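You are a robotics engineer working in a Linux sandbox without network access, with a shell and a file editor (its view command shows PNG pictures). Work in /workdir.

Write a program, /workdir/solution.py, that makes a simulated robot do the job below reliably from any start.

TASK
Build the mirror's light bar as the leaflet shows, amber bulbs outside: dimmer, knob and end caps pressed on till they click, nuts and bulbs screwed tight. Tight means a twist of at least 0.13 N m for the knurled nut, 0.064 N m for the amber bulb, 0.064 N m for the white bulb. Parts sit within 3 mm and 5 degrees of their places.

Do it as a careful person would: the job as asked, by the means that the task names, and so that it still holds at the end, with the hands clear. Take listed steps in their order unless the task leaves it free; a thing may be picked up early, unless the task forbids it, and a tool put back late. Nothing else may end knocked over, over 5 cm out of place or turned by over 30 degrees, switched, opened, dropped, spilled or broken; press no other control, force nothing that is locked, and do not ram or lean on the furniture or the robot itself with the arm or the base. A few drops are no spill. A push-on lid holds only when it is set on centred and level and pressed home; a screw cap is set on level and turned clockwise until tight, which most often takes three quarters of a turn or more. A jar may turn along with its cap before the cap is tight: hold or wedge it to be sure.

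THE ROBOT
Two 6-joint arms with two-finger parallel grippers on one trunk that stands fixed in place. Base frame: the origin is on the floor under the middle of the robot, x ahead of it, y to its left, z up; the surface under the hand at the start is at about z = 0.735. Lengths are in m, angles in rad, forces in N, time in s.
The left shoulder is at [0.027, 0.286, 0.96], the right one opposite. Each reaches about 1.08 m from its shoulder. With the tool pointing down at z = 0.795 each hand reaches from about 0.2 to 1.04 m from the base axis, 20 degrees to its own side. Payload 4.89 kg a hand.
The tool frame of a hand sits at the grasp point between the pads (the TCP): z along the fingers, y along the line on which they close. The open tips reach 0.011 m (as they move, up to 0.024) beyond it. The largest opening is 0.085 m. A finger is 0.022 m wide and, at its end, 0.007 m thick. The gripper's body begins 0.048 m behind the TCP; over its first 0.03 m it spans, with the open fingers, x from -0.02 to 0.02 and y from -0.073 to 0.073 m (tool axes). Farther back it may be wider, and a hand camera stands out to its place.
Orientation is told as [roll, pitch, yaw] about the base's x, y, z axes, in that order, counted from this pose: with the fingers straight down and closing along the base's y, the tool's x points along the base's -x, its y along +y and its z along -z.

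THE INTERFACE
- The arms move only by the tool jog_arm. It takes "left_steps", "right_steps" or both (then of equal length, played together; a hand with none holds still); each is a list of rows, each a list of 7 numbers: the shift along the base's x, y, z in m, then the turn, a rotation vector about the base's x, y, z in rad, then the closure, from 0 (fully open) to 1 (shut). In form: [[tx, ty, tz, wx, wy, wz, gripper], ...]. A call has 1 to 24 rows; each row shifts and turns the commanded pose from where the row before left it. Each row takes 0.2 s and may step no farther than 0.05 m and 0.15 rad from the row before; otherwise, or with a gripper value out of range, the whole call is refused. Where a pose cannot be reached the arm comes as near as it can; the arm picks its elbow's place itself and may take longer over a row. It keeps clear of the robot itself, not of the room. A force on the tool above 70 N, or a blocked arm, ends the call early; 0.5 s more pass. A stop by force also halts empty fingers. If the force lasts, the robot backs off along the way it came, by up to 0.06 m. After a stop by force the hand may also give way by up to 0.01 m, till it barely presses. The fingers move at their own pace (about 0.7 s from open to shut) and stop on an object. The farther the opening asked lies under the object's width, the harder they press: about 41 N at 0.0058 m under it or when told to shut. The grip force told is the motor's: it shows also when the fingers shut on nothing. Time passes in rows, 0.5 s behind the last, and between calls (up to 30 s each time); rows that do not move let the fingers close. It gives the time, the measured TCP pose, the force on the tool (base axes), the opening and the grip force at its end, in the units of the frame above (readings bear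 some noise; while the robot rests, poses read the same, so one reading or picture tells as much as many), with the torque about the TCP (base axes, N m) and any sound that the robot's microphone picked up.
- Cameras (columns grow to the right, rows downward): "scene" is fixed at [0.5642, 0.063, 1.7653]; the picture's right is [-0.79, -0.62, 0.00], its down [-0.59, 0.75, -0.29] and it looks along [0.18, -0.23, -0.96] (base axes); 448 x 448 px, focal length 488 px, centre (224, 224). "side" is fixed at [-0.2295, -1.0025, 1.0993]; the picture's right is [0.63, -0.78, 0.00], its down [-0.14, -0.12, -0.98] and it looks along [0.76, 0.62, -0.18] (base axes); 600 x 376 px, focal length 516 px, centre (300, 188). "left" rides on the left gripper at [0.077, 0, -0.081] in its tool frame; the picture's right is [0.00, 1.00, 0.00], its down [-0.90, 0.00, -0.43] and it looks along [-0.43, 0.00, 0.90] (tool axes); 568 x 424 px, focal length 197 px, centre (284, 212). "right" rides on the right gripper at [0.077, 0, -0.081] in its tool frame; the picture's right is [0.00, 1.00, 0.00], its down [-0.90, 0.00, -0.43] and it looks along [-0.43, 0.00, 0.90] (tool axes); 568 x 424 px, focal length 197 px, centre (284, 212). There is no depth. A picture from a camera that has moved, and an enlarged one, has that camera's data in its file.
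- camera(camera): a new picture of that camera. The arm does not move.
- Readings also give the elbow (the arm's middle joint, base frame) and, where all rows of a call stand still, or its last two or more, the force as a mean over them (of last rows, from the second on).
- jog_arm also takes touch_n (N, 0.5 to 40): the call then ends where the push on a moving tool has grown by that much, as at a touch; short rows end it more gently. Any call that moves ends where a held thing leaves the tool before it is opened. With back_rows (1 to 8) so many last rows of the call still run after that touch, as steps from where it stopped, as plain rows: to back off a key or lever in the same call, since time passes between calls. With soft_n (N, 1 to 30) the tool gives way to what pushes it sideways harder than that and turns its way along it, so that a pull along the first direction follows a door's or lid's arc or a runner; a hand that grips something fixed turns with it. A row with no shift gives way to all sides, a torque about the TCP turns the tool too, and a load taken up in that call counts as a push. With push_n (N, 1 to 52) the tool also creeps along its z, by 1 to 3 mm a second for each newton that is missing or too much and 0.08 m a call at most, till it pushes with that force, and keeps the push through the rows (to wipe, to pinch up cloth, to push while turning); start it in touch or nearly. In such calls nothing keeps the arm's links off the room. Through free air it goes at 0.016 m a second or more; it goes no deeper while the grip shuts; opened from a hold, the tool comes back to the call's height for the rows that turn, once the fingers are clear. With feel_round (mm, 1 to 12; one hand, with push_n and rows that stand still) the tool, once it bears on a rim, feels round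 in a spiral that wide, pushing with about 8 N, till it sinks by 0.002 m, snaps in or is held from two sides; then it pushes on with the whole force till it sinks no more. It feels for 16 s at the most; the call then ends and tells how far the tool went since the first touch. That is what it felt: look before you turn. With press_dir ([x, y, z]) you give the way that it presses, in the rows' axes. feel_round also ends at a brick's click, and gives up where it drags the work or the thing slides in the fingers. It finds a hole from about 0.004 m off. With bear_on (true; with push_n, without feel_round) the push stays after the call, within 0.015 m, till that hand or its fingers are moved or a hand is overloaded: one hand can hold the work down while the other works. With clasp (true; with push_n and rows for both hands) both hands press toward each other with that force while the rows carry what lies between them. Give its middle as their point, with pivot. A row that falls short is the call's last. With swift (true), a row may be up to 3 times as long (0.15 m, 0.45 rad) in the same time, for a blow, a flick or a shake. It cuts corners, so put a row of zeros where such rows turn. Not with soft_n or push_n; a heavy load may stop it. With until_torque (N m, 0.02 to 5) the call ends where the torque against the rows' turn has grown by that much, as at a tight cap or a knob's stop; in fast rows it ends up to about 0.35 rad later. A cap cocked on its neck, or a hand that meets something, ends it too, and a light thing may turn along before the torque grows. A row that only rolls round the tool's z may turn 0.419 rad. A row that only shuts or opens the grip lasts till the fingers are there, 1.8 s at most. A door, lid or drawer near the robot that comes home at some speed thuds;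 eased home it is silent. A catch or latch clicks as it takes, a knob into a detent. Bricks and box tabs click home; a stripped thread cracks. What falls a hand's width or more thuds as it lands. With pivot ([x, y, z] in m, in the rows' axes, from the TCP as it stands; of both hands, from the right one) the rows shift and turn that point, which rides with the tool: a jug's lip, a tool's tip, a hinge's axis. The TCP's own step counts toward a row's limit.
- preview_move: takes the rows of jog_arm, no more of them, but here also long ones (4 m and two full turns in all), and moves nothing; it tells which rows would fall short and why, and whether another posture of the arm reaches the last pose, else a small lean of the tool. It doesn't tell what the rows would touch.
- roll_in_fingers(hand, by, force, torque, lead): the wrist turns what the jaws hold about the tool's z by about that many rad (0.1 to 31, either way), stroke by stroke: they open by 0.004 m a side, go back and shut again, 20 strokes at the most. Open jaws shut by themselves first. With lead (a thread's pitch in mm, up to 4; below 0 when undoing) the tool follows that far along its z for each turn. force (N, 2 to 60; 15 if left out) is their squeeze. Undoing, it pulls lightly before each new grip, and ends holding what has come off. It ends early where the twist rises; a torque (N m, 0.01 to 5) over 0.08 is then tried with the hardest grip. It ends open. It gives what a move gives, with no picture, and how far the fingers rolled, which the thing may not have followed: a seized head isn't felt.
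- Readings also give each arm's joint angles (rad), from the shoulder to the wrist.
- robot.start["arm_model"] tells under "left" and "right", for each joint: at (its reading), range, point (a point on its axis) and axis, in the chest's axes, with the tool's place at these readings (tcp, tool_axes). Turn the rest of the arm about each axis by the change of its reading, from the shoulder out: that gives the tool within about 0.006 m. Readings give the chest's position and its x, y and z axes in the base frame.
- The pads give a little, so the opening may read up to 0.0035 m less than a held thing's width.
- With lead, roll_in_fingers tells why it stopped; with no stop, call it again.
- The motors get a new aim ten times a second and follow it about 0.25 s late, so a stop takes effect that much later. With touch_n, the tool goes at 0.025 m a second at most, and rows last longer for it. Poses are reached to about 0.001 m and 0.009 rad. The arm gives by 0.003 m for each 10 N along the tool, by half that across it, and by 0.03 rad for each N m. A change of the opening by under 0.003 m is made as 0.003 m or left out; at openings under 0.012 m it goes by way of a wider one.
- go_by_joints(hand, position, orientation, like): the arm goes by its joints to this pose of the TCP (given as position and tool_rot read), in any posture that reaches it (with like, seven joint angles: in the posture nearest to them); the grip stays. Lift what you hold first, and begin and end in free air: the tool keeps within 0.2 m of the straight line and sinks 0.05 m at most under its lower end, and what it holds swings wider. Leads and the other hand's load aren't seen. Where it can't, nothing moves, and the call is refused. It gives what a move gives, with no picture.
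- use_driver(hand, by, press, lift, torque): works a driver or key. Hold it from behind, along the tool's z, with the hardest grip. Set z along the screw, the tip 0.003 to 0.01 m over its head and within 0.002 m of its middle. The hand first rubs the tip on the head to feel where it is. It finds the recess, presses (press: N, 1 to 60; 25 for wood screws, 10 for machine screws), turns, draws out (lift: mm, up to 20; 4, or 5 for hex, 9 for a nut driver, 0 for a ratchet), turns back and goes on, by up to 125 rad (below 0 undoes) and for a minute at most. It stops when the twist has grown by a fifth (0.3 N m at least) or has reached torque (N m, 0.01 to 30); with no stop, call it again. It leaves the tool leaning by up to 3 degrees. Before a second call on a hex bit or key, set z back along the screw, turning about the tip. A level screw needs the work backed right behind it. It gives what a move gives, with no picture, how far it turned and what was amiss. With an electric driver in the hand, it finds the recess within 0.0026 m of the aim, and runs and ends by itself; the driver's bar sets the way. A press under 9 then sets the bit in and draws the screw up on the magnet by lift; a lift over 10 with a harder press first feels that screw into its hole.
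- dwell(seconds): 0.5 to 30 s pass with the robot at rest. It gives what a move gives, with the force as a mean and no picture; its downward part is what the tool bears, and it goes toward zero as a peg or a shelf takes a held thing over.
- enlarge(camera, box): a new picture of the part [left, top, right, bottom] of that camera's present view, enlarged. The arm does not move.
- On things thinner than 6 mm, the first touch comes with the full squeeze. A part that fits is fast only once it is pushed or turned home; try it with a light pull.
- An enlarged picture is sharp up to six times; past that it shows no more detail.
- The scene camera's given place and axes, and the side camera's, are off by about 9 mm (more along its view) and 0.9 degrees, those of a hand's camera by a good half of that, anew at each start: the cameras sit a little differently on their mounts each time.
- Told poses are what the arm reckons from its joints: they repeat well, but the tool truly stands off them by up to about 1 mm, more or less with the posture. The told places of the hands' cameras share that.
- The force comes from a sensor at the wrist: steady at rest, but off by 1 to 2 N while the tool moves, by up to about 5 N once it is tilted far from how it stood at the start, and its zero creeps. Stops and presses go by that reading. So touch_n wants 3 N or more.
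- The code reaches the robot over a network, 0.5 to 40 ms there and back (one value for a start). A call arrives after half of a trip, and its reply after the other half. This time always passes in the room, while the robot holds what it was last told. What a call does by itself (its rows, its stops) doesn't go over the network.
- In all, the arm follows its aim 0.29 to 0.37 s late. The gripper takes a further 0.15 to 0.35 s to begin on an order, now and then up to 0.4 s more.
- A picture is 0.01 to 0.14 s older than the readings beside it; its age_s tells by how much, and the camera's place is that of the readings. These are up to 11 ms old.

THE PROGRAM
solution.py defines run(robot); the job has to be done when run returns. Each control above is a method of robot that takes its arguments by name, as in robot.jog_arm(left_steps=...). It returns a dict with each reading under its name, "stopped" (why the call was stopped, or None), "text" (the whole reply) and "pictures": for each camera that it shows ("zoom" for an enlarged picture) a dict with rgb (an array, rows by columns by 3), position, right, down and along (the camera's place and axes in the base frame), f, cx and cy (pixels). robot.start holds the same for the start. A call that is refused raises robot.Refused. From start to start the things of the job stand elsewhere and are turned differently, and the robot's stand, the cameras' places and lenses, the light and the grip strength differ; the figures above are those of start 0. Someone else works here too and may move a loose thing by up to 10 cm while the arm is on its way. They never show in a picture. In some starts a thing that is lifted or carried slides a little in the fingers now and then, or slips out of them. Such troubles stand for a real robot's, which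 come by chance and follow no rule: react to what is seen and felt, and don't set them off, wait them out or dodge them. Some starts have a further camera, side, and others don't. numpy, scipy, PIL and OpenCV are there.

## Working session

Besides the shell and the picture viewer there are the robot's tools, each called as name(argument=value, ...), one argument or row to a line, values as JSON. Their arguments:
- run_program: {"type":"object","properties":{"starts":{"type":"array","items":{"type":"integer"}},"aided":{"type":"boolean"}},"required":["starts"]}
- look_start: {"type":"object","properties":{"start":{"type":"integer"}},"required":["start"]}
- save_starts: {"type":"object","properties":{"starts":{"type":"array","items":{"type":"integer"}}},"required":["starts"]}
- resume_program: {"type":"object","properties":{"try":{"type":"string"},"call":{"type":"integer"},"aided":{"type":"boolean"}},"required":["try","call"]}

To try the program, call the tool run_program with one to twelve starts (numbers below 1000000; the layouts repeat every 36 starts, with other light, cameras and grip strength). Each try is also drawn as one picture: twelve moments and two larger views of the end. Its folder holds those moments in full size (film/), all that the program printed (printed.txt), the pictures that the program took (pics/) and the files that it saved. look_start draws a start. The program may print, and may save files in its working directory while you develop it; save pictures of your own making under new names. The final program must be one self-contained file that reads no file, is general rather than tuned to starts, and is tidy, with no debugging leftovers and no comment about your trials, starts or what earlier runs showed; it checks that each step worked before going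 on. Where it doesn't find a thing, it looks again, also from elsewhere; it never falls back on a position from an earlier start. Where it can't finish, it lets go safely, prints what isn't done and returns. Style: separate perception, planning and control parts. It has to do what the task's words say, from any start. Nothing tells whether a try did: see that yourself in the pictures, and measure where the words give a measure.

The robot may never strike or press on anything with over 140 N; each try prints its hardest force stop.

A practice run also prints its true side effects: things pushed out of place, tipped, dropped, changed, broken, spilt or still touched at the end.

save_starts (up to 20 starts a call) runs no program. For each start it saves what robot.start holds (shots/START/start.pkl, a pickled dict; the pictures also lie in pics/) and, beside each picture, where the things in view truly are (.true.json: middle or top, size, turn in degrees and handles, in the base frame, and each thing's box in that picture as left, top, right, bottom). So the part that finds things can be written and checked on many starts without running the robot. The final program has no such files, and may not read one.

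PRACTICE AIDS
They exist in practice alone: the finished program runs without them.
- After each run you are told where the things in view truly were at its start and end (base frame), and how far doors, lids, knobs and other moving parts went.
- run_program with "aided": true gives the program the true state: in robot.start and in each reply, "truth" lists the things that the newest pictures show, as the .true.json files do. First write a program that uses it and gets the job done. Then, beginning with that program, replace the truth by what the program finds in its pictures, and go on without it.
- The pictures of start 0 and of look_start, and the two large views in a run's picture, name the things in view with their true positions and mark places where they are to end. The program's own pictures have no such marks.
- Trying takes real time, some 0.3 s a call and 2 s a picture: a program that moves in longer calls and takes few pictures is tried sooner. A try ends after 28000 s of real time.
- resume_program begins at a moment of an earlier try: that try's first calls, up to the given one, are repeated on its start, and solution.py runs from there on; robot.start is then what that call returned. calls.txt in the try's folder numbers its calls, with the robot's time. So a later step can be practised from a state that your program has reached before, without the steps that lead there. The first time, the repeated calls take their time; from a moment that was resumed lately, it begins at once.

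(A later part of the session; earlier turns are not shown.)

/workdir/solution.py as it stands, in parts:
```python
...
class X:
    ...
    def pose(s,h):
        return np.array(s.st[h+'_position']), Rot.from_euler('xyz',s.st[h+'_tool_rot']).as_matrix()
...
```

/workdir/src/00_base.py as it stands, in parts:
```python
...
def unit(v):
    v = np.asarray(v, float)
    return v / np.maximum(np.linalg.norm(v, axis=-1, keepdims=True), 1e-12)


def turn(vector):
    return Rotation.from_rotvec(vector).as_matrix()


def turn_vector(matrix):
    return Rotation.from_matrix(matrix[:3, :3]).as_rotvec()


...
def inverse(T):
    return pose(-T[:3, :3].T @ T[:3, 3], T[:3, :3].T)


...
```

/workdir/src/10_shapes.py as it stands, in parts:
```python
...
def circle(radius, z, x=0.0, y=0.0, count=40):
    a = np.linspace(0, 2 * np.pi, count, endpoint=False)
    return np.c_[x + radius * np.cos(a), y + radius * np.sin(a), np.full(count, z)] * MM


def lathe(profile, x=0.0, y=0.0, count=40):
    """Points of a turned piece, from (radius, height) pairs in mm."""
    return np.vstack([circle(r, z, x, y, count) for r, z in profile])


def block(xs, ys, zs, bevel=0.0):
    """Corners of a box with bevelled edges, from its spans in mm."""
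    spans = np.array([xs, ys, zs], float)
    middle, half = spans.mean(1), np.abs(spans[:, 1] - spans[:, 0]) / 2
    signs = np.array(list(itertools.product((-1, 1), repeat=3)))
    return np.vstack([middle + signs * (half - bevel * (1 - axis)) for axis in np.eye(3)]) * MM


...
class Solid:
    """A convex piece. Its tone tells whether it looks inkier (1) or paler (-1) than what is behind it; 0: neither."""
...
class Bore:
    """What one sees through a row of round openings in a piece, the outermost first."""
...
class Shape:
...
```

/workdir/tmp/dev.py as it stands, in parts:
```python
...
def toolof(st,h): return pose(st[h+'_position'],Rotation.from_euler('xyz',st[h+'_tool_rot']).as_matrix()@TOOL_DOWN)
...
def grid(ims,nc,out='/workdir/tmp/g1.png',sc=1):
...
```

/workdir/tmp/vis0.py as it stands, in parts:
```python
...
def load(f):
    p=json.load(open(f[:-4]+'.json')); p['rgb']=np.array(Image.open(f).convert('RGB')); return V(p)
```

View /workdir/tmp/g1.png

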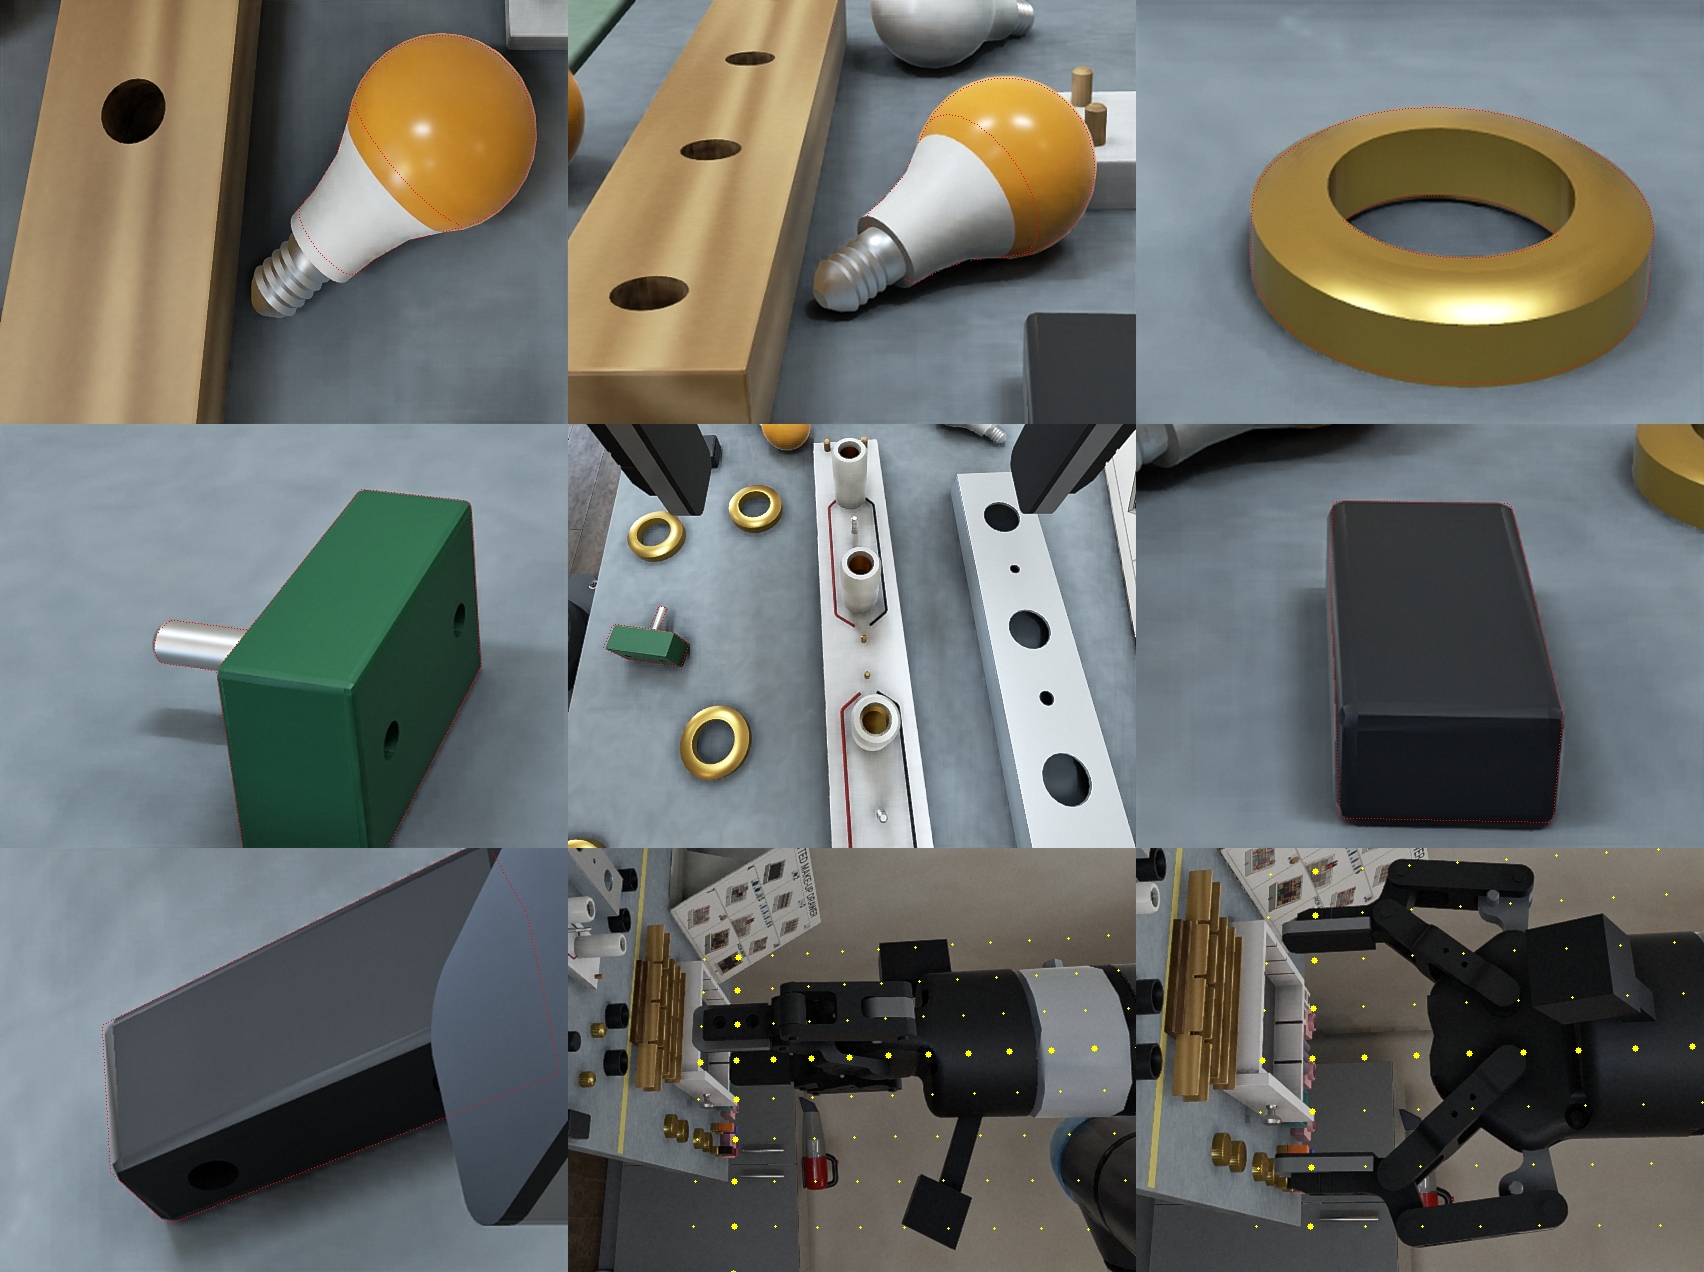

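```bash
cd /workdir; cat > src/11_kit.py <<'E'


# The rail's frame: x along it, z up from its underside. The kit's sizes are in mm.
SOCKETS = (-142.5, -47.5, 47.5, 142.5)
STUDS = (-95.0, 95.0)
CAP_PLACES = (-197.5, 197.5)
BASE_TOP, COVER_HEIGHT, SOCKET_TOP = 15.0, 26.0, 70.0
COVER_TOP = BASE_TOP + COVER_HEIGHT
RACK_HOLES = (-120.0, -40.0, 40.0, 120.0)
RACK_TOP = 25.0
GLOBE, BULB_TIP = 22.0, 60.0
BULB_LEAN = 16.4 * DEG


def rail_shape():
    solids, bores = [Solid(block((-207, 207), (-30, 30), (0, BASE_TOP), 0.5), -1)], []
    for x in SOCKETS:
        solids.append(Solid(lathe([(13.5, BASE_TOP), (13.5, 66), (11.5, SOCKET_TOP)], x, count=28), -1))
        bores.append(Bore(solids[-1], [circle(8.25, SOCKET_TOP, x), circle(7.3, 65, x)]))
    solids += [Solid(lathe([(2.5, BASE_TOP), (2.5, 52)], x, count=8), 0) for x in STUDS]
    solids += [Solid(lathe([(1.75, BASE_TOP), (1.75, 21.8), (0.8, 23)], x, count=12)) for x in (-13, 13)]
    solids += [Solid(lathe([(3, BASE_TOP), (3, 24.7), (1.8, 26)], x, y, 12)) for x in CAP_PLACES for y in (-17, 17)]
    solids += [Solid(rod((side * 45, y, BASE_TOP + 1), (side * 128, y, BASE_TOP + 1), 1))
               for side in (-1, 1) for y in (-19, 19)]
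    return Shape(solids, bores)


def cover_shape():
    body = Solid(block((-188, 188), (-29, 29), (0, COVER_HEIGHT), 0.3), 0)
    holes = [(x, 14.4) for x in SOCKETS] + [(x, 3.6) for x in STUDS] + [(0, 4.3)]
    return Shape([body], [Bore(body, [circle(r, COVER_HEIGHT, x), circle(r, COVER_HEIGHT - 3, x)]) for x, r in holes])


def rack_shape():
    body = Solid(block((-150, 150), (-22.5, 22.5), (0, RACK_TOP), 0.3))
    return Shape([body], [Bore(body, [circle(7.6, RACK_TOP, x)]) for x in RACK_HOLES])


def ring_shape(profile, bore):
    body = Solid(lathe(profile))
    return Shape([body], [Bore(body, [circle(r, z) for r, z in bore], -1)])


def bulb_shape(tone):
    """The origin is the globe's middle; the screw base points along -z."""
    globe = [(GLOBE * np.cos(a), GLOBE * np.sin(a)) for a in np.linspace(-35, 89, 12) * DEG]
    neck = [(18, -12.7), (14, -20.5), (11.2, -29), (10, -39)]
    return Shape([Solid(lathe(globe, count=28), tone)]
                 + [Solid(lathe(neck[i:i + 2], count=20), -1) for i in range(3)]
                 + [Solid(lathe([(7, -39), (7, 5 - BULB_TIP), (2.5, -BULB_TIP)], count=16), 0)])


SHAPES = {
    "rail": rail_shape(),
    "cover": cover_shape(),
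    "rack": rack_shape(),
    "dimmer": Shape([Solid(block((-22, 22), (-15, 15), (0, 18), 0.7)),
                     Solid(lathe([(3, 18), (3, 39), (2, 40)], count=12), -1)]),
    "nut": Shape([Solid(lathe([(9.4, 0), (9.4, 12), (8, 14.5), (5, 16.2), (0.5, 16.8)]))]),
    "knob": Shape([Solid(lathe([(12, 0), (12, 14.5), (10.5, 16)]))]),
    "cap": Shape([Solid(block((-29, 29), (-8.5, 8.5), (0, 28), 1.5))]),
    "rosette": ring_shape([(23, 0), (23, 6.8), (20, 9.3), (14.6, 10)], [(14.6, 10), (14.6, 0)]),
    "sleeve": Shape([Solid(lathe([(17.5, 0), (17.5, 22)]))]),
    "amber bulb": bulb_shape(1),
    "white bulb": bulb_shape(-1),
}

FULL_OPENING = 0.085


def finger_reach(opening):
    """How far the finger tips stand beyond the TCP."""
    return np.sqrt(0.0575 ** 2 - (0.037 - (FULL_OPENING - opening) / 2) ** 2) - 0.033


def gripper_pieces(opening):
    """Convex point sets in the tool's frame: the two pads, the fingers' links, the body, the camera and the wrist."""
    w, tip = opening / 2 / MM, finger_reach(opening) / MM

    def prism(outline, half, side=1):
        return np.array([(x, side * y, z) for y, z in outline for x in (-half, half)]) * MM

    knuckle = (57 + 0.24 * w, -66 - 0.5 * w)
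    pad = [(w, tip), (w + 7, tip), (w + 12, tip - 37.5), (w, tip - 37.5)]
    link = [(w + 3, tip - 37.5), (w + 12, tip - 36), (w + 31, tip - 47), (knuckle[0] + 5, knuckle[1] - 5), (20, -90)]
    lever = [(w + 2, tip - 44), (w + 13, tip - 44), (20, -82), (7, -74)]
    return ([prism(pad, 11, side) for side in (-1, 1)]
            + [prism(link, 14, side) for side in (-1, 1)] + [prism(lever, 19.5, side) for side in (-1, 1)]
            + [block((-20, 20), (-22, 22), (-95, -62)),
               block((-57, -20), (-18, 18), (-112, -73)),
               block((30, 104), (-8, 8), (-130, -100)),
               block((63, 105), (-17, 17), (-122, -82)),
               lathe([(30, -72), (39, -90), (40, -190)], count=16)])
E
cat > src/40_arm.py <<'E'


# ======================================================================================================================
# PLANNING
# ======================================================================================================================

def tool_axes(yaw, tilt=0.0):
    """The tool's axes when it points down, turned by yaw, then tilted about its closing line (camera up: positive)."""
    return turn(UP * yaw) @ np.diag([-1.0, 1.0, -1.0]) @ turn(EY * tilt)


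class Arm:
    """Kinematics of one arm in its usual posture (elbow up). The left arm is the mirror image of the right one."""

    def __init__(self, start, hand):
        model = start["arm_model"][hand]
        self.mirror = np.array([1.0, 1.0 if hand == "right" else -1.0, 1.0])
        base, shoulder, _, elbow, wrist, bend, flange = np.array(model["point"])
        across, tcp = unit(model["axis"][1]), np.array(model["tcp"])
        self.base = base + start["chest position"]
        self.upper, self.fore = (np.linalg.norm(np.cross(b - a, across)) for a, b in ((shoulder, elbow), (elbow, wrist)))
        self.offset = abs((bend - base) @ across)
        self.link = abs((flange - bend) @ unit(model["axis"][5]))
        self.tool = abs((tcp - bend) @ unit(model["tool_axes"][2]))
        self.limits = np.delete(np.array(model["range"]), 2, 0) + np.array([[0.15, -0.1]] * 5 + [[0.08, -0.08]])
        self.limits[4] = 0.4, np.pi - 0.4

    def solve(self, tools):
        """Joint angles for tool poses (any leading shape); NaN where a pose is out of reach."""
        x, z = tools[..., :3, 0] * self.mirror, tools[..., :3, 2] * self.mirror
        centre = (tools[..., :3, 3] - self.base) * self.mirror - self.tool * z
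        with np.errstate(invalid="ignore"):
            swing = np.arctan2(centre[..., 1], centre[..., 0]) - np.arcsin(
                self.offset / np.hypot(centre[..., 0], centre[..., 1]))
            ahead = np.stack([np.cos(swing), np.sin(swing), 0 * swing], -1)
            across = np.cross(UP, ahead)
            link = unit(np.cross(z, across))
            wrist = centre - self.link * link
            out, high = np.sum(wrist * ahead, -1), wrist[..., 2]
            elbow = np.arccos((out ** 2 + high ** 2 - self.upper ** 2 - self.fore ** 2) / (2 * self.upper * self.fore))
            lift = np.arctan2(out, high) - np.arctan2(self.fore * np.sin(elbow), self.upper + self.fore * np.cos(elbow))
            dip = np.arctan2(-link[..., 2], np.sum(link * ahead, -1))
            spin = np.arctan2(-np.sum(x * np.cross(z, link), -1), -np.sum(x * link, -1))
            joints = np.stack([swing, lift, elbow, lift + elbow - dip, np.arccos(np.sum(z * across, -1)), spin], -1)
            inside = np.all((joints >= self.limits[:, 0]) & (joints <= self.limits[:, 1]), -1)
        return np.where(inside[..., None], joints, np.nan)

    def reaches(self, tools):
        return np.isfinite(self.solve(tools)[..., 0])

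    def frames(self, joints):
        """The tool's pose, and the places of the elbow, the wrist's first joint and its centre."""
        swing, lift, elbow, wrist, bend, spin = joints
        ahead = np.array([np.cos(swing), np.sin(swing), 0])
        across = np.cross(UP, ahead)
        at_elbow = self.upper * (np.sin(lift) * ahead + np.cos(lift) * UP)
        at_wrist = at_elbow + self.fore * (np.sin(lift + elbow) * ahead + np.cos(lift + elbow) * UP)
        dip = lift + elbow - wrist
        link = np.cos(dip) * ahead - np.sin(dip) * UP
        centre = at_wrist + self.offset * across + self.link * link
        z = np.cos(bend) * across + np.sin(bend) * np.cross(across, link)
        x = -np.cos(spin) * link - np.sin(spin) * np.cross(z, link)
        x, z = x * self.mirror, z * self.mirror
        places = self.base + self.mirror * np.array([at_elbow, at_wrist, centre - self.link * link, centre])
        return pose(places[-1] + self.tool * z, np.c_[x, np.cross(z, x), z]), places

    def sweep(self, start, goal):
        """Tool poses, each within a row's step of the last, along the straight way in joint space."""
        count = 2
        while True:
            shares = np.linspace(0, 1, count + 1)[1:, None]
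            tools = [self.frames(q)[0] for q in np.vstack([start, start + shares * (goal - start)])]
            worst = max(max(gap(a, b) / 0.045, np.linalg.norm(turn_vector(b @ inverse(a))) / 0.14)
                        for a, b in zip(tools, tools[1:]))
            if worst <= 1:
                return tools[1:]
            count = int(count * worst) + 1
E
cat > tmp/t_ik.py <<'E'
exec(open('/workdir/tmp/dev.py').read())
st=pickle.load(open('shots/0/start.pkl','rb'))
A={h:Arm(st,h) for h in HANDS}
for h in HANDS: print(vars(A[h]))
for t,h,s,p in pickle.load(open('runs/008_start0/D.pkl','rb')):
    if t=='wide':
        T=toolof(s,h); q=A[h].solve(T); print(h,q-np.delete(s[h+'_joint angles'],2), np.abs(A[h].frames(np.delete(s[h+'_joint angles'],2))[0]-T).max())
E
python3 tmp/t_ik.py
cat > build.sh <<'E'
#!/bin/bash
# usage: build.sh [main file]
cd /workdir; cat src/[0-8]*.py ${1:-src/90_main.py} > solution.py; python3 -m py_compile solution.py && wc -l solution.py
E
chmod +x build.sh
cat > tmp/m_collect.py <<'E'

import pickle
def run(robot):
    st=[robot.start]; A={h:Arm(robot.start,h) for h in HANDS}; D=[]
    def tool(h): return pose(st[0][h+'_position'],Rotation.from_euler('xyz',st[0][h+'_tool_rot']).as_matrix()@np.diag([-1.,1,-1]))
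    def go(h,T):
        q=A[h].solve(T)
        if np.isnan(q[0]): print('unreach',h,T[:3,3]); return False
        path=[tool(h)]+A[h].sweep(np.delete(st[0][h+'_joint angles'],2),q)
        rows=[[*(b[:3,3]-a[:3,3]),*turn_vector(b@inverse(a)),0] for a,b in zip(path,path[1:])]+[[0]*7]*2
        for i in range(0,len(rows),24): st[0]=robot.jog_arm(**{h+'_steps':rows[i:i+24]})
        return True
    def pic(tag,h):
        p=robot.enlarge(camera=h,box=[95,0,473,282])['pictures']['zoom']
        D.append((tag,h,tool(h),p))
    rail=np.array([t for t in robot.start['truth'] if t['name']=='lamp rail'][0]['centre'])
    park={'left':pose((0.42,0.52,1.08),tool_axes(0)),'right':pose((0.42,-0.62,1.08),tool_axes(0))}
    for h,other,spots in (('right','left',[(0.63,-0.52),(0.82,-0.55),(0.82,-0.3),(0.63,-0.25)]),('left','right',[(0.63,-0.02),(0.78,-0.03),(0.82,0.22),(0.63,0.25)])):
        go(other,park[other])
        for x,y in spots:
            if go(h,pose((x,y,1.04),tool_axes(0))): pic('survey',h)
        side=1 if h=='left' else -1
        S=np.array([rail[0]-0.06,rail[1]+(0.2 if h=='left' else -0.05),0.92])
        for d,R in [((0,0,0),tool_axes(1.5)),((0,0,0),tool_axes(0)),((0,0,0),tool_axes(-1.5)),((0,0.03,0),turn(-EX*0.4)@tool_axes(0)),((-0.02,-0.06,0),turn(EX*0.3)@tool_axes(0,0.2))]:
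            if go(h,pose(S+d,R)): pic('cal',h)
    pickle.dump(D,open('D.pkl','wb'))
E
./build.sh tmp/m_collect.py
```

```text
{'mirror': array([1., 1., 1.]), 'base': array([ 0.0599, -0.4199,  0.9601]), 'upper': np.float64(0.4249674493496655), 'fore': np.float64(0.3920029931321905), 'offset': np.float64(0.13398591947231947), 'link': np.float64(0.09995223850473878), 'tool': np.float64(0.24209120757908792), 'limits': array([[-2.8171,  2.8671],
       [-1.5081,  1.8548],
       [ 0.1849,  2.7623],
       [-1.0019,  4.6648],
       [ 0.4   ,  2.7416],
       [-2.9743,  2.9743]])}
{'mirror': array([ 1., -1.,  1.]), 'base': array([0.0599, 0.4201, 0.9601]), 'upper': np.float64(0.42499194078655234), 'fore': np.float64(0.3920356358693614), 'offset': np.float64(0.13401550486584451), 'link': np.float64(0.10005761940685871), 'tool': np.float64(0.2420973778951314), 'limits': array([[-2.8171,  2.8671],
       [-1.5081,  1.8548],
       [ 0.1849,  2.7623],
       [-1.0019,  4.6648],
       [ 0.4   ,  2.7416],
       [-2.9743,  2.9743]])}
right [-0.0008  0.0004  0.0003  0.0016 -0.0005  0.0008] 0.0013910601139775127
right [-0.0018  0.0006 -0.0001  0.0008 -0.0025  0.0006] 0.001889812965110636
right [-0.0003 -0.0003 -0.0005  0.0005 -0.0001 -0.0003] 0.0013168034811465502
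right [ 0.0002  0.0007 -0.0017  0.0004 -0.0004 -0.0008] 0.0014238253508737767
right [nan nan nan nan nan nan] 0.0018384124311984773
right [ 0.0005  0.0015 -0.0029 -0.001   0.0008 -0.0005] 0.0010030489113409728
right [ 0.0004 -0.0012  0.002   0.0022 -0.0009 -0.0016] 0.0020072235512448183
right [-0.001   0.0004  0.0004 -0.0008 -0.0018 -0.0007] 0.0016388263889652865
right [ 0.0002  0.0006 -0.0013 -0.002  -0.0005 -0.0008] 0.0013126479186780845
right [ 0.0009 -0.0001  0.0005  0.0017 -0.0007 -0.0003] 0.0010937015965136595
right [-0.0005  0.0005 -0.0014 -0.0004 -0.     -0.0004] 0.0005427220678169142
left [nan nan nan nan nan nan] 0.002035991142903044
533 solution.py
```

run_program(
  starts=[1,4,6,8,9,16],
  aided=true,
)

```text
start 1: the program ran to its end; ended at 60 s after 38 calls; force stops 0; side effects: none; picture: runs/009_start1/film.png
truly, at the start (base frame, m): lamp rail middle [0.805, -0.16, 0.77], turned -90.0 degrees; steel cover middle [0.9, -0.252, 0.748], turned 88.0 degrees; brass rosette middle [0.731, 0.051, 0.74], turned -100.0 degrees; lamp sleeve middle [0.62, -0.548, 0.746], turned 131.0 degrees; brass rosette middle [0.602, 0.036, 0.74], turned -55.0 degrees; lamp sleeve middle [0.999, -0.471, 0.746], turned 159.0 degrees; brass rosette middle [0.728, -0.112, 0.74], turned -154.0 degrees; lamp sleeve middle [0.642, -0.415, 0.746], turned 78.0 degrees; brass rosette middle [0.639, -0.181, 0.74], turned 140.0 degrees; lamp sleeve middle [0.719, -0.285, 0.746], turned -61.0 degrees; dimmer module middle [0.734, -0.026, 0.75], turned 76.0 degrees; knurled nut middle [0.7, -0.19, 0.743], turned 116.0 degrees; end cap middle [1.036, 0.102, 0.743], turned -170.0 degrees; knurled nut middle [0.702, -0.419, 0.743], turned -114.0 degrees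; end cap middle [0.708, -0.493, 0.743], turned -67.0 degrees; dimmer knob middle [0.783, -0.425, 0.743], turned -163.0 degrees
truly, at the end (base frame, m): lamp rail middle [0.805, -0.16, 0.77], turned -90.0 degrees; steel cover middle [0.9, -0.252, 0.748], turned 88.0 degrees; brass rosette middle [0.731, 0.051, 0.74], turned -100.0 degrees; lamp sleeve middle [0.62, -0.548, 0.746], turned 131.0 degrees; brass rosette middle [0.602, 0.036, 0.74], turned -55.0 degrees; lamp sleeve middle [0.999, -0.471, 0.746], turned 159.0 degrees; brass rosette middle [0.728, -0.112, 0.74], turned -154.0 degrees; lamp sleeve middle [0.642, -0.415, 0.746], turned 78.0 degrees; brass rosette middle [0.639, -0.181, 0.74], turned 140.0 degrees; lamp sleeve middle [0.719, -0.285, 0.746], turned -61.0 degrees; dimmer module middle [0.734, -0.026, 0.75], turned 76.0 degrees; knurled nut middle [0.7, -0.19, 0.743], turned 116.0 degrees; end cap middle [1.036, 0.102, 0.743], turned -170.0 degrees; knurled nut middle [0.702, -0.419, 0.743], turned -114.0 degrees; end cap middle [0.708, -0.493, 0.743], turned -67.0 degrees; dimmer knob middle [0.783, -0.425, 0.743], turned -163.0 degrees

start 4: the program ran to its end; ended at 57 s after 38 calls; force stops 0; side effects: none; picture: runs/009_start4/film.png
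truly, at the start (base frame, m): lamp rail middle [0.705, -0.21, 0.77], turned -90.0 degrees; steel cover middle [0.819, -0.21, 0.748], turned -91.0 degrees; brass rosette middle [0.561, 0.017, 0.74], turned -69.0 degrees; lamp sleeve middle [0.637, -0.217, 0.746], turned 86.0 degrees; brass rosette middle [0.493, -0.1, 0.74], turned -59.0 degrees; lamp sleeve middle [0.539, -0.535, 0.746], turned 116.0 degrees; brass rosette middle [0.564, -0.186, 0.74], turned -37.0 degrees; lamp sleeve middle [0.646, -0.536, 0.746], turned 152.0 degrees; brass rosette middle [0.531, -0.275, 0.74], turned 15.0 degrees; lamp sleeve middle [0.695, -0.466, 0.746], turned -82.0 degrees; dimmer module middle [0.852, -0.482, 0.75], turned -26.0 degrees; knurled nut middle [0.552, -0.593, 0.743], turned 105.0 degrees; end cap middle [0.807, 0.01, 0.749], turned -82.0 degrees; knurled nut middle [0.606, -0.386, 0.743], turned -114.0 degrees; end cap middle [0.934, -0.514, 0.743], turned -36.0 degrees; dimmer knob middle [0.571, -0.334, 0.743], turned 10.0 degrees
truly, at the end (base frame, m): lamp rail middle [0.705, -0.21, 0.77], turned -90.0 degrees; steel cover middle [0.819, -0.21, 0.748], turned -91.0 degrees; brass rosette middle [0.561, 0.017, 0.74], turned -69.0 degrees; lamp sleeve middle [0.637, -0.217, 0.746], turned 86.0 degrees; brass rosette middle [0.493, -0.1, 0.74], turned -59.0 degrees; lamp sleeve middle [0.539, -0.535, 0.746], turned 116.0 degrees; brass rosette middle [0.564, -0.186, 0.74], turned -37.0 degrees; lamp sleeve middle [0.646, -0.536, 0.746], turned 152.0 degrees; brass rosette middle [0.531, -0.275, 0.74], turned 15.0 degrees; lamp sleeve middle [0.695, -0.466, 0.746], turned -82.0 degrees; dimmer module middle [0.852, -0.482, 0.75], turned -26.0 degrees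; knurled nut middle [0.552, -0.593, 0.743], turned 105.0 degrees; end cap middle [0.807, 0.01, 0.749], turned -82.0 degrees; knurled nut middle [0.606, -0.386, 0.743], turned -114.0 degrees; end cap middle [0.934, -0.514, 0.743], turned -36.0 degrees; dimmer knob middle [0.571, -0.334, 0.743], turned 10.0 degrees

start 6: the program ran to its end; ended at 60 s after 38 calls; force stops 0; side effects: none; picture: runs/009_start6/film.png
truly, at the start (base frame, m): lamp rail middle [0.718, -0.116, 0.77], turned -88.0 degrees; steel cover middle [0.841, -0.114, 0.748], turned -83.0 degrees; brass rosette middle [0.611, 0.041, 0.74], turned 114.0 degrees; lamp sleeve middle [0.762, -0.428, 0.746], turned 76.0 degrees; brass rosette middle [0.632, -0.069, 0.74], turned -164.0 degrees; lamp sleeve middle [0.517, -0.503, 0.746], turned 40.0 degrees; brass rosette middle [0.548, -0.094, 0.74], turned 139.0 degrees; lamp sleeve middle [0.541, -0.391, 0.746], turned -141.0 degrees; brass rosette middle [0.593, -0.173, 0.74], turned -11.0 degrees; lamp sleeve middle [0.606, -0.296, 0.746], turned 175.0 degrees; dimmer module middle [0.671, -0.413, 0.75], turned 15.0 degrees; knurled nut middle [0.645, -0.342, 0.743], turned -95.0 degrees; end cap middle [0.831, 0.127, 0.749], turned -71.0 degrees; knurled nut middle [0.813, -0.446, 0.743], turned -4.0 degrees; end cap middle [0.58, -0.237, 0.743], turned -97.0 degrees; dimmer knob middle [0.767, -0.374, 0.743], turned -161.0 degrees
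truly, at the end (base frame, m): lamp rail middle [0.718, -0.116, 0.77], turned -88.0 degrees; steel cover middle [0.841, -0.114, 0.748], turned -83.0 degrees; brass rosette middle [0.611, 0.041, 0.74], turned 114.0 degrees; lamp sleeve middle [0.762, -0.428, 0.746], turned 76.0 degrees; brass rosette middle [0.632, -0.069, 0.74], turned -164.0 degrees; lamp sleeve middle [0.517, -0.503, 0.746], turned 40.0 degrees; brass rosette middle [0.548, -0.094, 0.74], turned 139.0 degrees; lamp sleeve middle [0.541, -0.391, 0.746], turned -141.0 degrees; brass rosette middle [0.593, -0.173, 0.74], turned -11.0 degrees; lamp sleeve middle [0.606, -0.296, 0.746], turned 175.0 degrees; dimmer module middle [0.671, -0.413, 0.75], turned 15.0 degrees; knurled nut middle [0.645, -0.342, 0.743], turned -95.0 degrees; end cap middle [0.831, 0.127, 0.749], turned -71.0 degrees; knurled nut middle [0.813, -0.446, 0.743], turned -4.0 degrees; end cap middle [0.58, -0.237, 0.743], turned -97.0 degrees; dimmer knob middle [0.767, -0.374, 0.743], turned -161.0 degrees

start 8: the program ran to its end; ended at 55 s after 36 calls; force stops 0; side effects: none; picture: runs/009_start8/film.png
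truly, at the start (base frame, m): lamp rail middle [0.805, -0.21, 0.77], turned -90.0 degrees; steel cover middle [0.918, -0.201, 0.748], turned -88.0 degrees; brass rosette middle [0.647, -0.014, 0.74], turned -101.0 degrees; lamp sleeve middle [0.651, -0.359, 0.746], turned 10.0 degrees; brass rosette middle [0.734, -0.03, 0.74], turned -83.0 degrees; lamp sleeve middle [0.643, -0.532, 0.746], turned -99.0 degrees; brass rosette middle [0.645, -0.282, 0.74], turned 12.0 degrees; lamp sleeve middle [0.974, -0.501, 0.746], turned -15.0 degrees; brass rosette middle [0.725, -0.224, 0.74], turned -162.0 degrees; lamp sleeve middle [0.712, -0.372, 0.746], turned 41.0 degrees; dimmer module middle [0.632, -0.172, 0.75], turned 114.0 degrees; knurled nut middle [0.692, -0.155, 0.743], turned -92.0 degrees; end cap middle [0.99, -0.002, 0.743], turned -1.0 degrees; knurled nut middle [0.984, -0.342, 0.743], turned 141.0 degrees; end cap middle [0.703, -0.462, 0.743], turned -73.0 degrees; dimmer knob middle [0.836, -0.484, 0.743], turned -105.0 degrees
truly, at the end (base frame, m): lamp rail middle [0.805, -0.21, 0.77], turned -90.0 degrees; steel cover middle [0.918, -0.201, 0.748], turned -88.0 degrees; brass rosette middle [0.647, -0.014, 0.74], turned -101.0 degrees; lamp sleeve middle [0.651, -0.359, 0.746], turned 10.0 degrees; brass rosette middle [0.734, -0.03, 0.74], turned -83.0 degrees; lamp sleeve middle [0.643, -0.532, 0.746], turned -99.0 degrees; brass rosette middle [0.645, -0.282, 0.74], turned 12.0 degrees; lamp sleeve middle [0.974, -0.501, 0.746], turned -15.0 degrees; brass rosette middle [0.725, -0.224, 0.74], turned -162.0 degrees; lamp sleeve middle [0.712, -0.372, 0.746], turned 41.0 degrees; dimmer module middle [0.632, -0.172, 0.75], turned 114.0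 degrees; knurled nut middle [0.692, -0.155, 0.743], turned -92.0 degrees; end cap middle [0.99, -0.002, 0.743], turned -1.0 degrees; knurled nut middle [0.984, -0.342, 0.743], turned 141.0 degrees; end cap middle [0.703, -0.462, 0.743], turned -73.0 degrees; dimmer knob middle [0.836, -0.484, 0.743], turned -105.0 degrees
unreach left [ 0.725 -0.07   0.92 ]

start 9: the program ran to its end; ended at 60 s after 38 calls; force stops 0; side effects: none; picture: runs/009_start9/film.png
truly, at the start (base frame, m): lamp rail middle [0.837, -0.08, 0.77], turned -88.0 degrees; steel cover middle [0.92, -0.06, 0.748], turned -90.0 degrees; brass rosette middle [0.697, 0.121, 0.74], turned 149.0 degrees; lamp sleeve middle [0.942, -0.374, 0.746], turned -89.0 degrees; brass rosette middle [0.616, 0.167, 0.74], turned -40.0 degrees; lamp sleeve middle [0.779, -0.354, 0.746], turned 66.0 degrees; brass rosette middle [0.696, 0.029, 0.74], turned 158.0 degrees; lamp sleeve middle [0.743, -0.278, 0.746], turned 9.0 degrees; brass rosette middle [0.646, -0.043, 0.74], turned 88.0 degrees; lamp sleeve middle [0.648, -0.426, 0.746], turned 162.0 degrees; dimmer module middle [0.657, -0.116, 0.75], turned -78.0 degrees; knurled nut middle [0.715, -0.197, 0.743], turned -80.0 degrees; end cap middle [0.894, 0.304, 0.743], turned -28.0 degrees; knurled nut middle [0.653, -0.348, 0.743], turned 12.0 degrees; end cap middle [0.953, -0.292, 0.743], turned -67.0 degrees; dimmer knob middle [0.739, -0.156, 0.743], turned -12.0 degrees
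truly, at the end (base frame, m): lamp rail middle [0.837, -0.08, 0.77], turned -88.0 degrees; steel cover middle [0.92, -0.06, 0.748], turned -90.0 degrees; brass rosette middle [0.697, 0.121, 0.74], turned 149.0 degrees; lamp sleeve middle [0.942, -0.374, 0.746], turned -89.0 degrees; brass rosette middle [0.616, 0.167, 0.74], turned -40.0 degrees; lamp sleeve middle [0.779, -0.354, 0.746], turned 66.0 degrees; brass rosette middle [0.696, 0.029, 0.74], turned 158.0 degrees; lamp sleeve middle [0.743, -0.278, 0.746], turned 9.0 degrees; brass rosette middle [0.646, -0.043, 0.74], turned 88.0 degrees; lamp sleeve middle [0.648, -0.426, 0.746], turned 162.0 degrees; dimmer module middle [0.657, -0.116, 0.75], turned -78.0 degrees; knurled nut middle [0.715, -0.197, 0.743], turned -80.0 degrees; end cap middle [0.894, 0.304, 0.743], turned -28.0 degrees; knurled nut middle [0.653, -0.348, 0.743], turned 12.0 degrees; end cap middle [0.953, -0.292, 0.743], turned -67.0 degrees; dimmer knob middle [0.739, -0.156, 0.743], turned -12.0 degrees

start 16: the program ran to its end; ended at 60 s after 38 calls; force stops 0; side effects: none; picture: runs/009_start16/film.png
truly, at the start (base frame, m): lamp rail middle [0.855, -0.06, 0.77], turned -90.0 degrees; steel cover middle [1.041, -0.093, 0.748], turned 91.0 degrees; brass rosette middle [0.667, 0.143, 0.74], turned -10.0 degrees; lamp sleeve middle [0.851, -0.333, 0.746], turned -44.0 degrees; brass rosette middle [0.718, -0.18, 0.74], turned -11.0 degrees; lamp sleeve middle [0.704, -0.4, 0.746], turned -139.0 degrees; brass rosette middle [0.776, -0.011, 0.74], turned 102.0 degrees; lamp sleeve middle [0.955, -0.366, 0.746], turned -19.0 degrees; brass rosette middle [0.675, -0.031, 0.74], turned -100.0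 degrees; lamp sleeve middle [0.966, -0.206, 0.746], turned 15.0 degrees; dimmer module middle [0.705, -0.276, 0.75], turned -78.0 degrees; knurled nut middle [0.791, -0.189, 0.743], turned 8.0 degrees; end cap middle [0.663, 0.273, 0.743], turned -162.0 degrees; knurled nut middle [0.775, -0.315, 0.743], turned 97.0 degrees; end cap middle [0.926, -0.284, 0.743], turned 7.0 degrees; dimmer knob middle [0.948, -0.076, 0.743], turned 165.0 degrees
truly, at the end (base frame, m): lamp rail middle [0.855, -0.06, 0.77], turned -90.0 degrees; steel cover middle [1.041, -0.093, 0.748], turned 91.0 degrees; brass rosette middle [0.667, 0.143, 0.74], turned -10.0 degrees; lamp sleeve middle [0.851, -0.333, 0.746], turned -44.0 degrees; brass rosette middle [0.718, -0.18, 0.74], turned -11.0 degrees; lamp sleeve middle [0.704, -0.4, 0.746], turned -139.0 degrees; brass rosette middle [0.776, -0.011, 0.74], turned 102.0 degrees; lamp sleeve middle [0.955, -0.366, 0.746], turned -19.0 degrees; brass rosette middle [0.675, -0.031, 0.74], turned -100.0 degrees; lamp sleeve middle [0.966, -0.206, 0.746], turned 15.0 degrees; dimmer module middle [0.705, -0.276, 0.75], turned -78.0 degrees; knurled nut middle [0.791, -0.189, 0.743], turned 8.0 degrees; end cap middle [0.663, 0.273, 0.743], turned -162.0 degrees; knurled nut middle [0.775, -0.315, 0.743], turned 97.0 degrees; end cap middle [0.926, -0.284, 0.743], turned 7.0 degrees; dimmer knob middle [0.948, -0.076, 0.743], turned 165.0 degrees
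```

```bash
cd /workdir; cat > tmp/s1.py <<'E'
exec(open('/workdir/tmp/dev.py').read())
ims=[]
for s in (4,9):
    D=pickle.load(open(f'runs/009_start{s}/D.pkl','rb'))
    ims+=[p['rgb'][::-1,::-1] for t,h,T,p in D if t=='survey']
grid(ims,4,sc=0.8)
E
python3 tmp/s1.py
```

```text
(no output)
```

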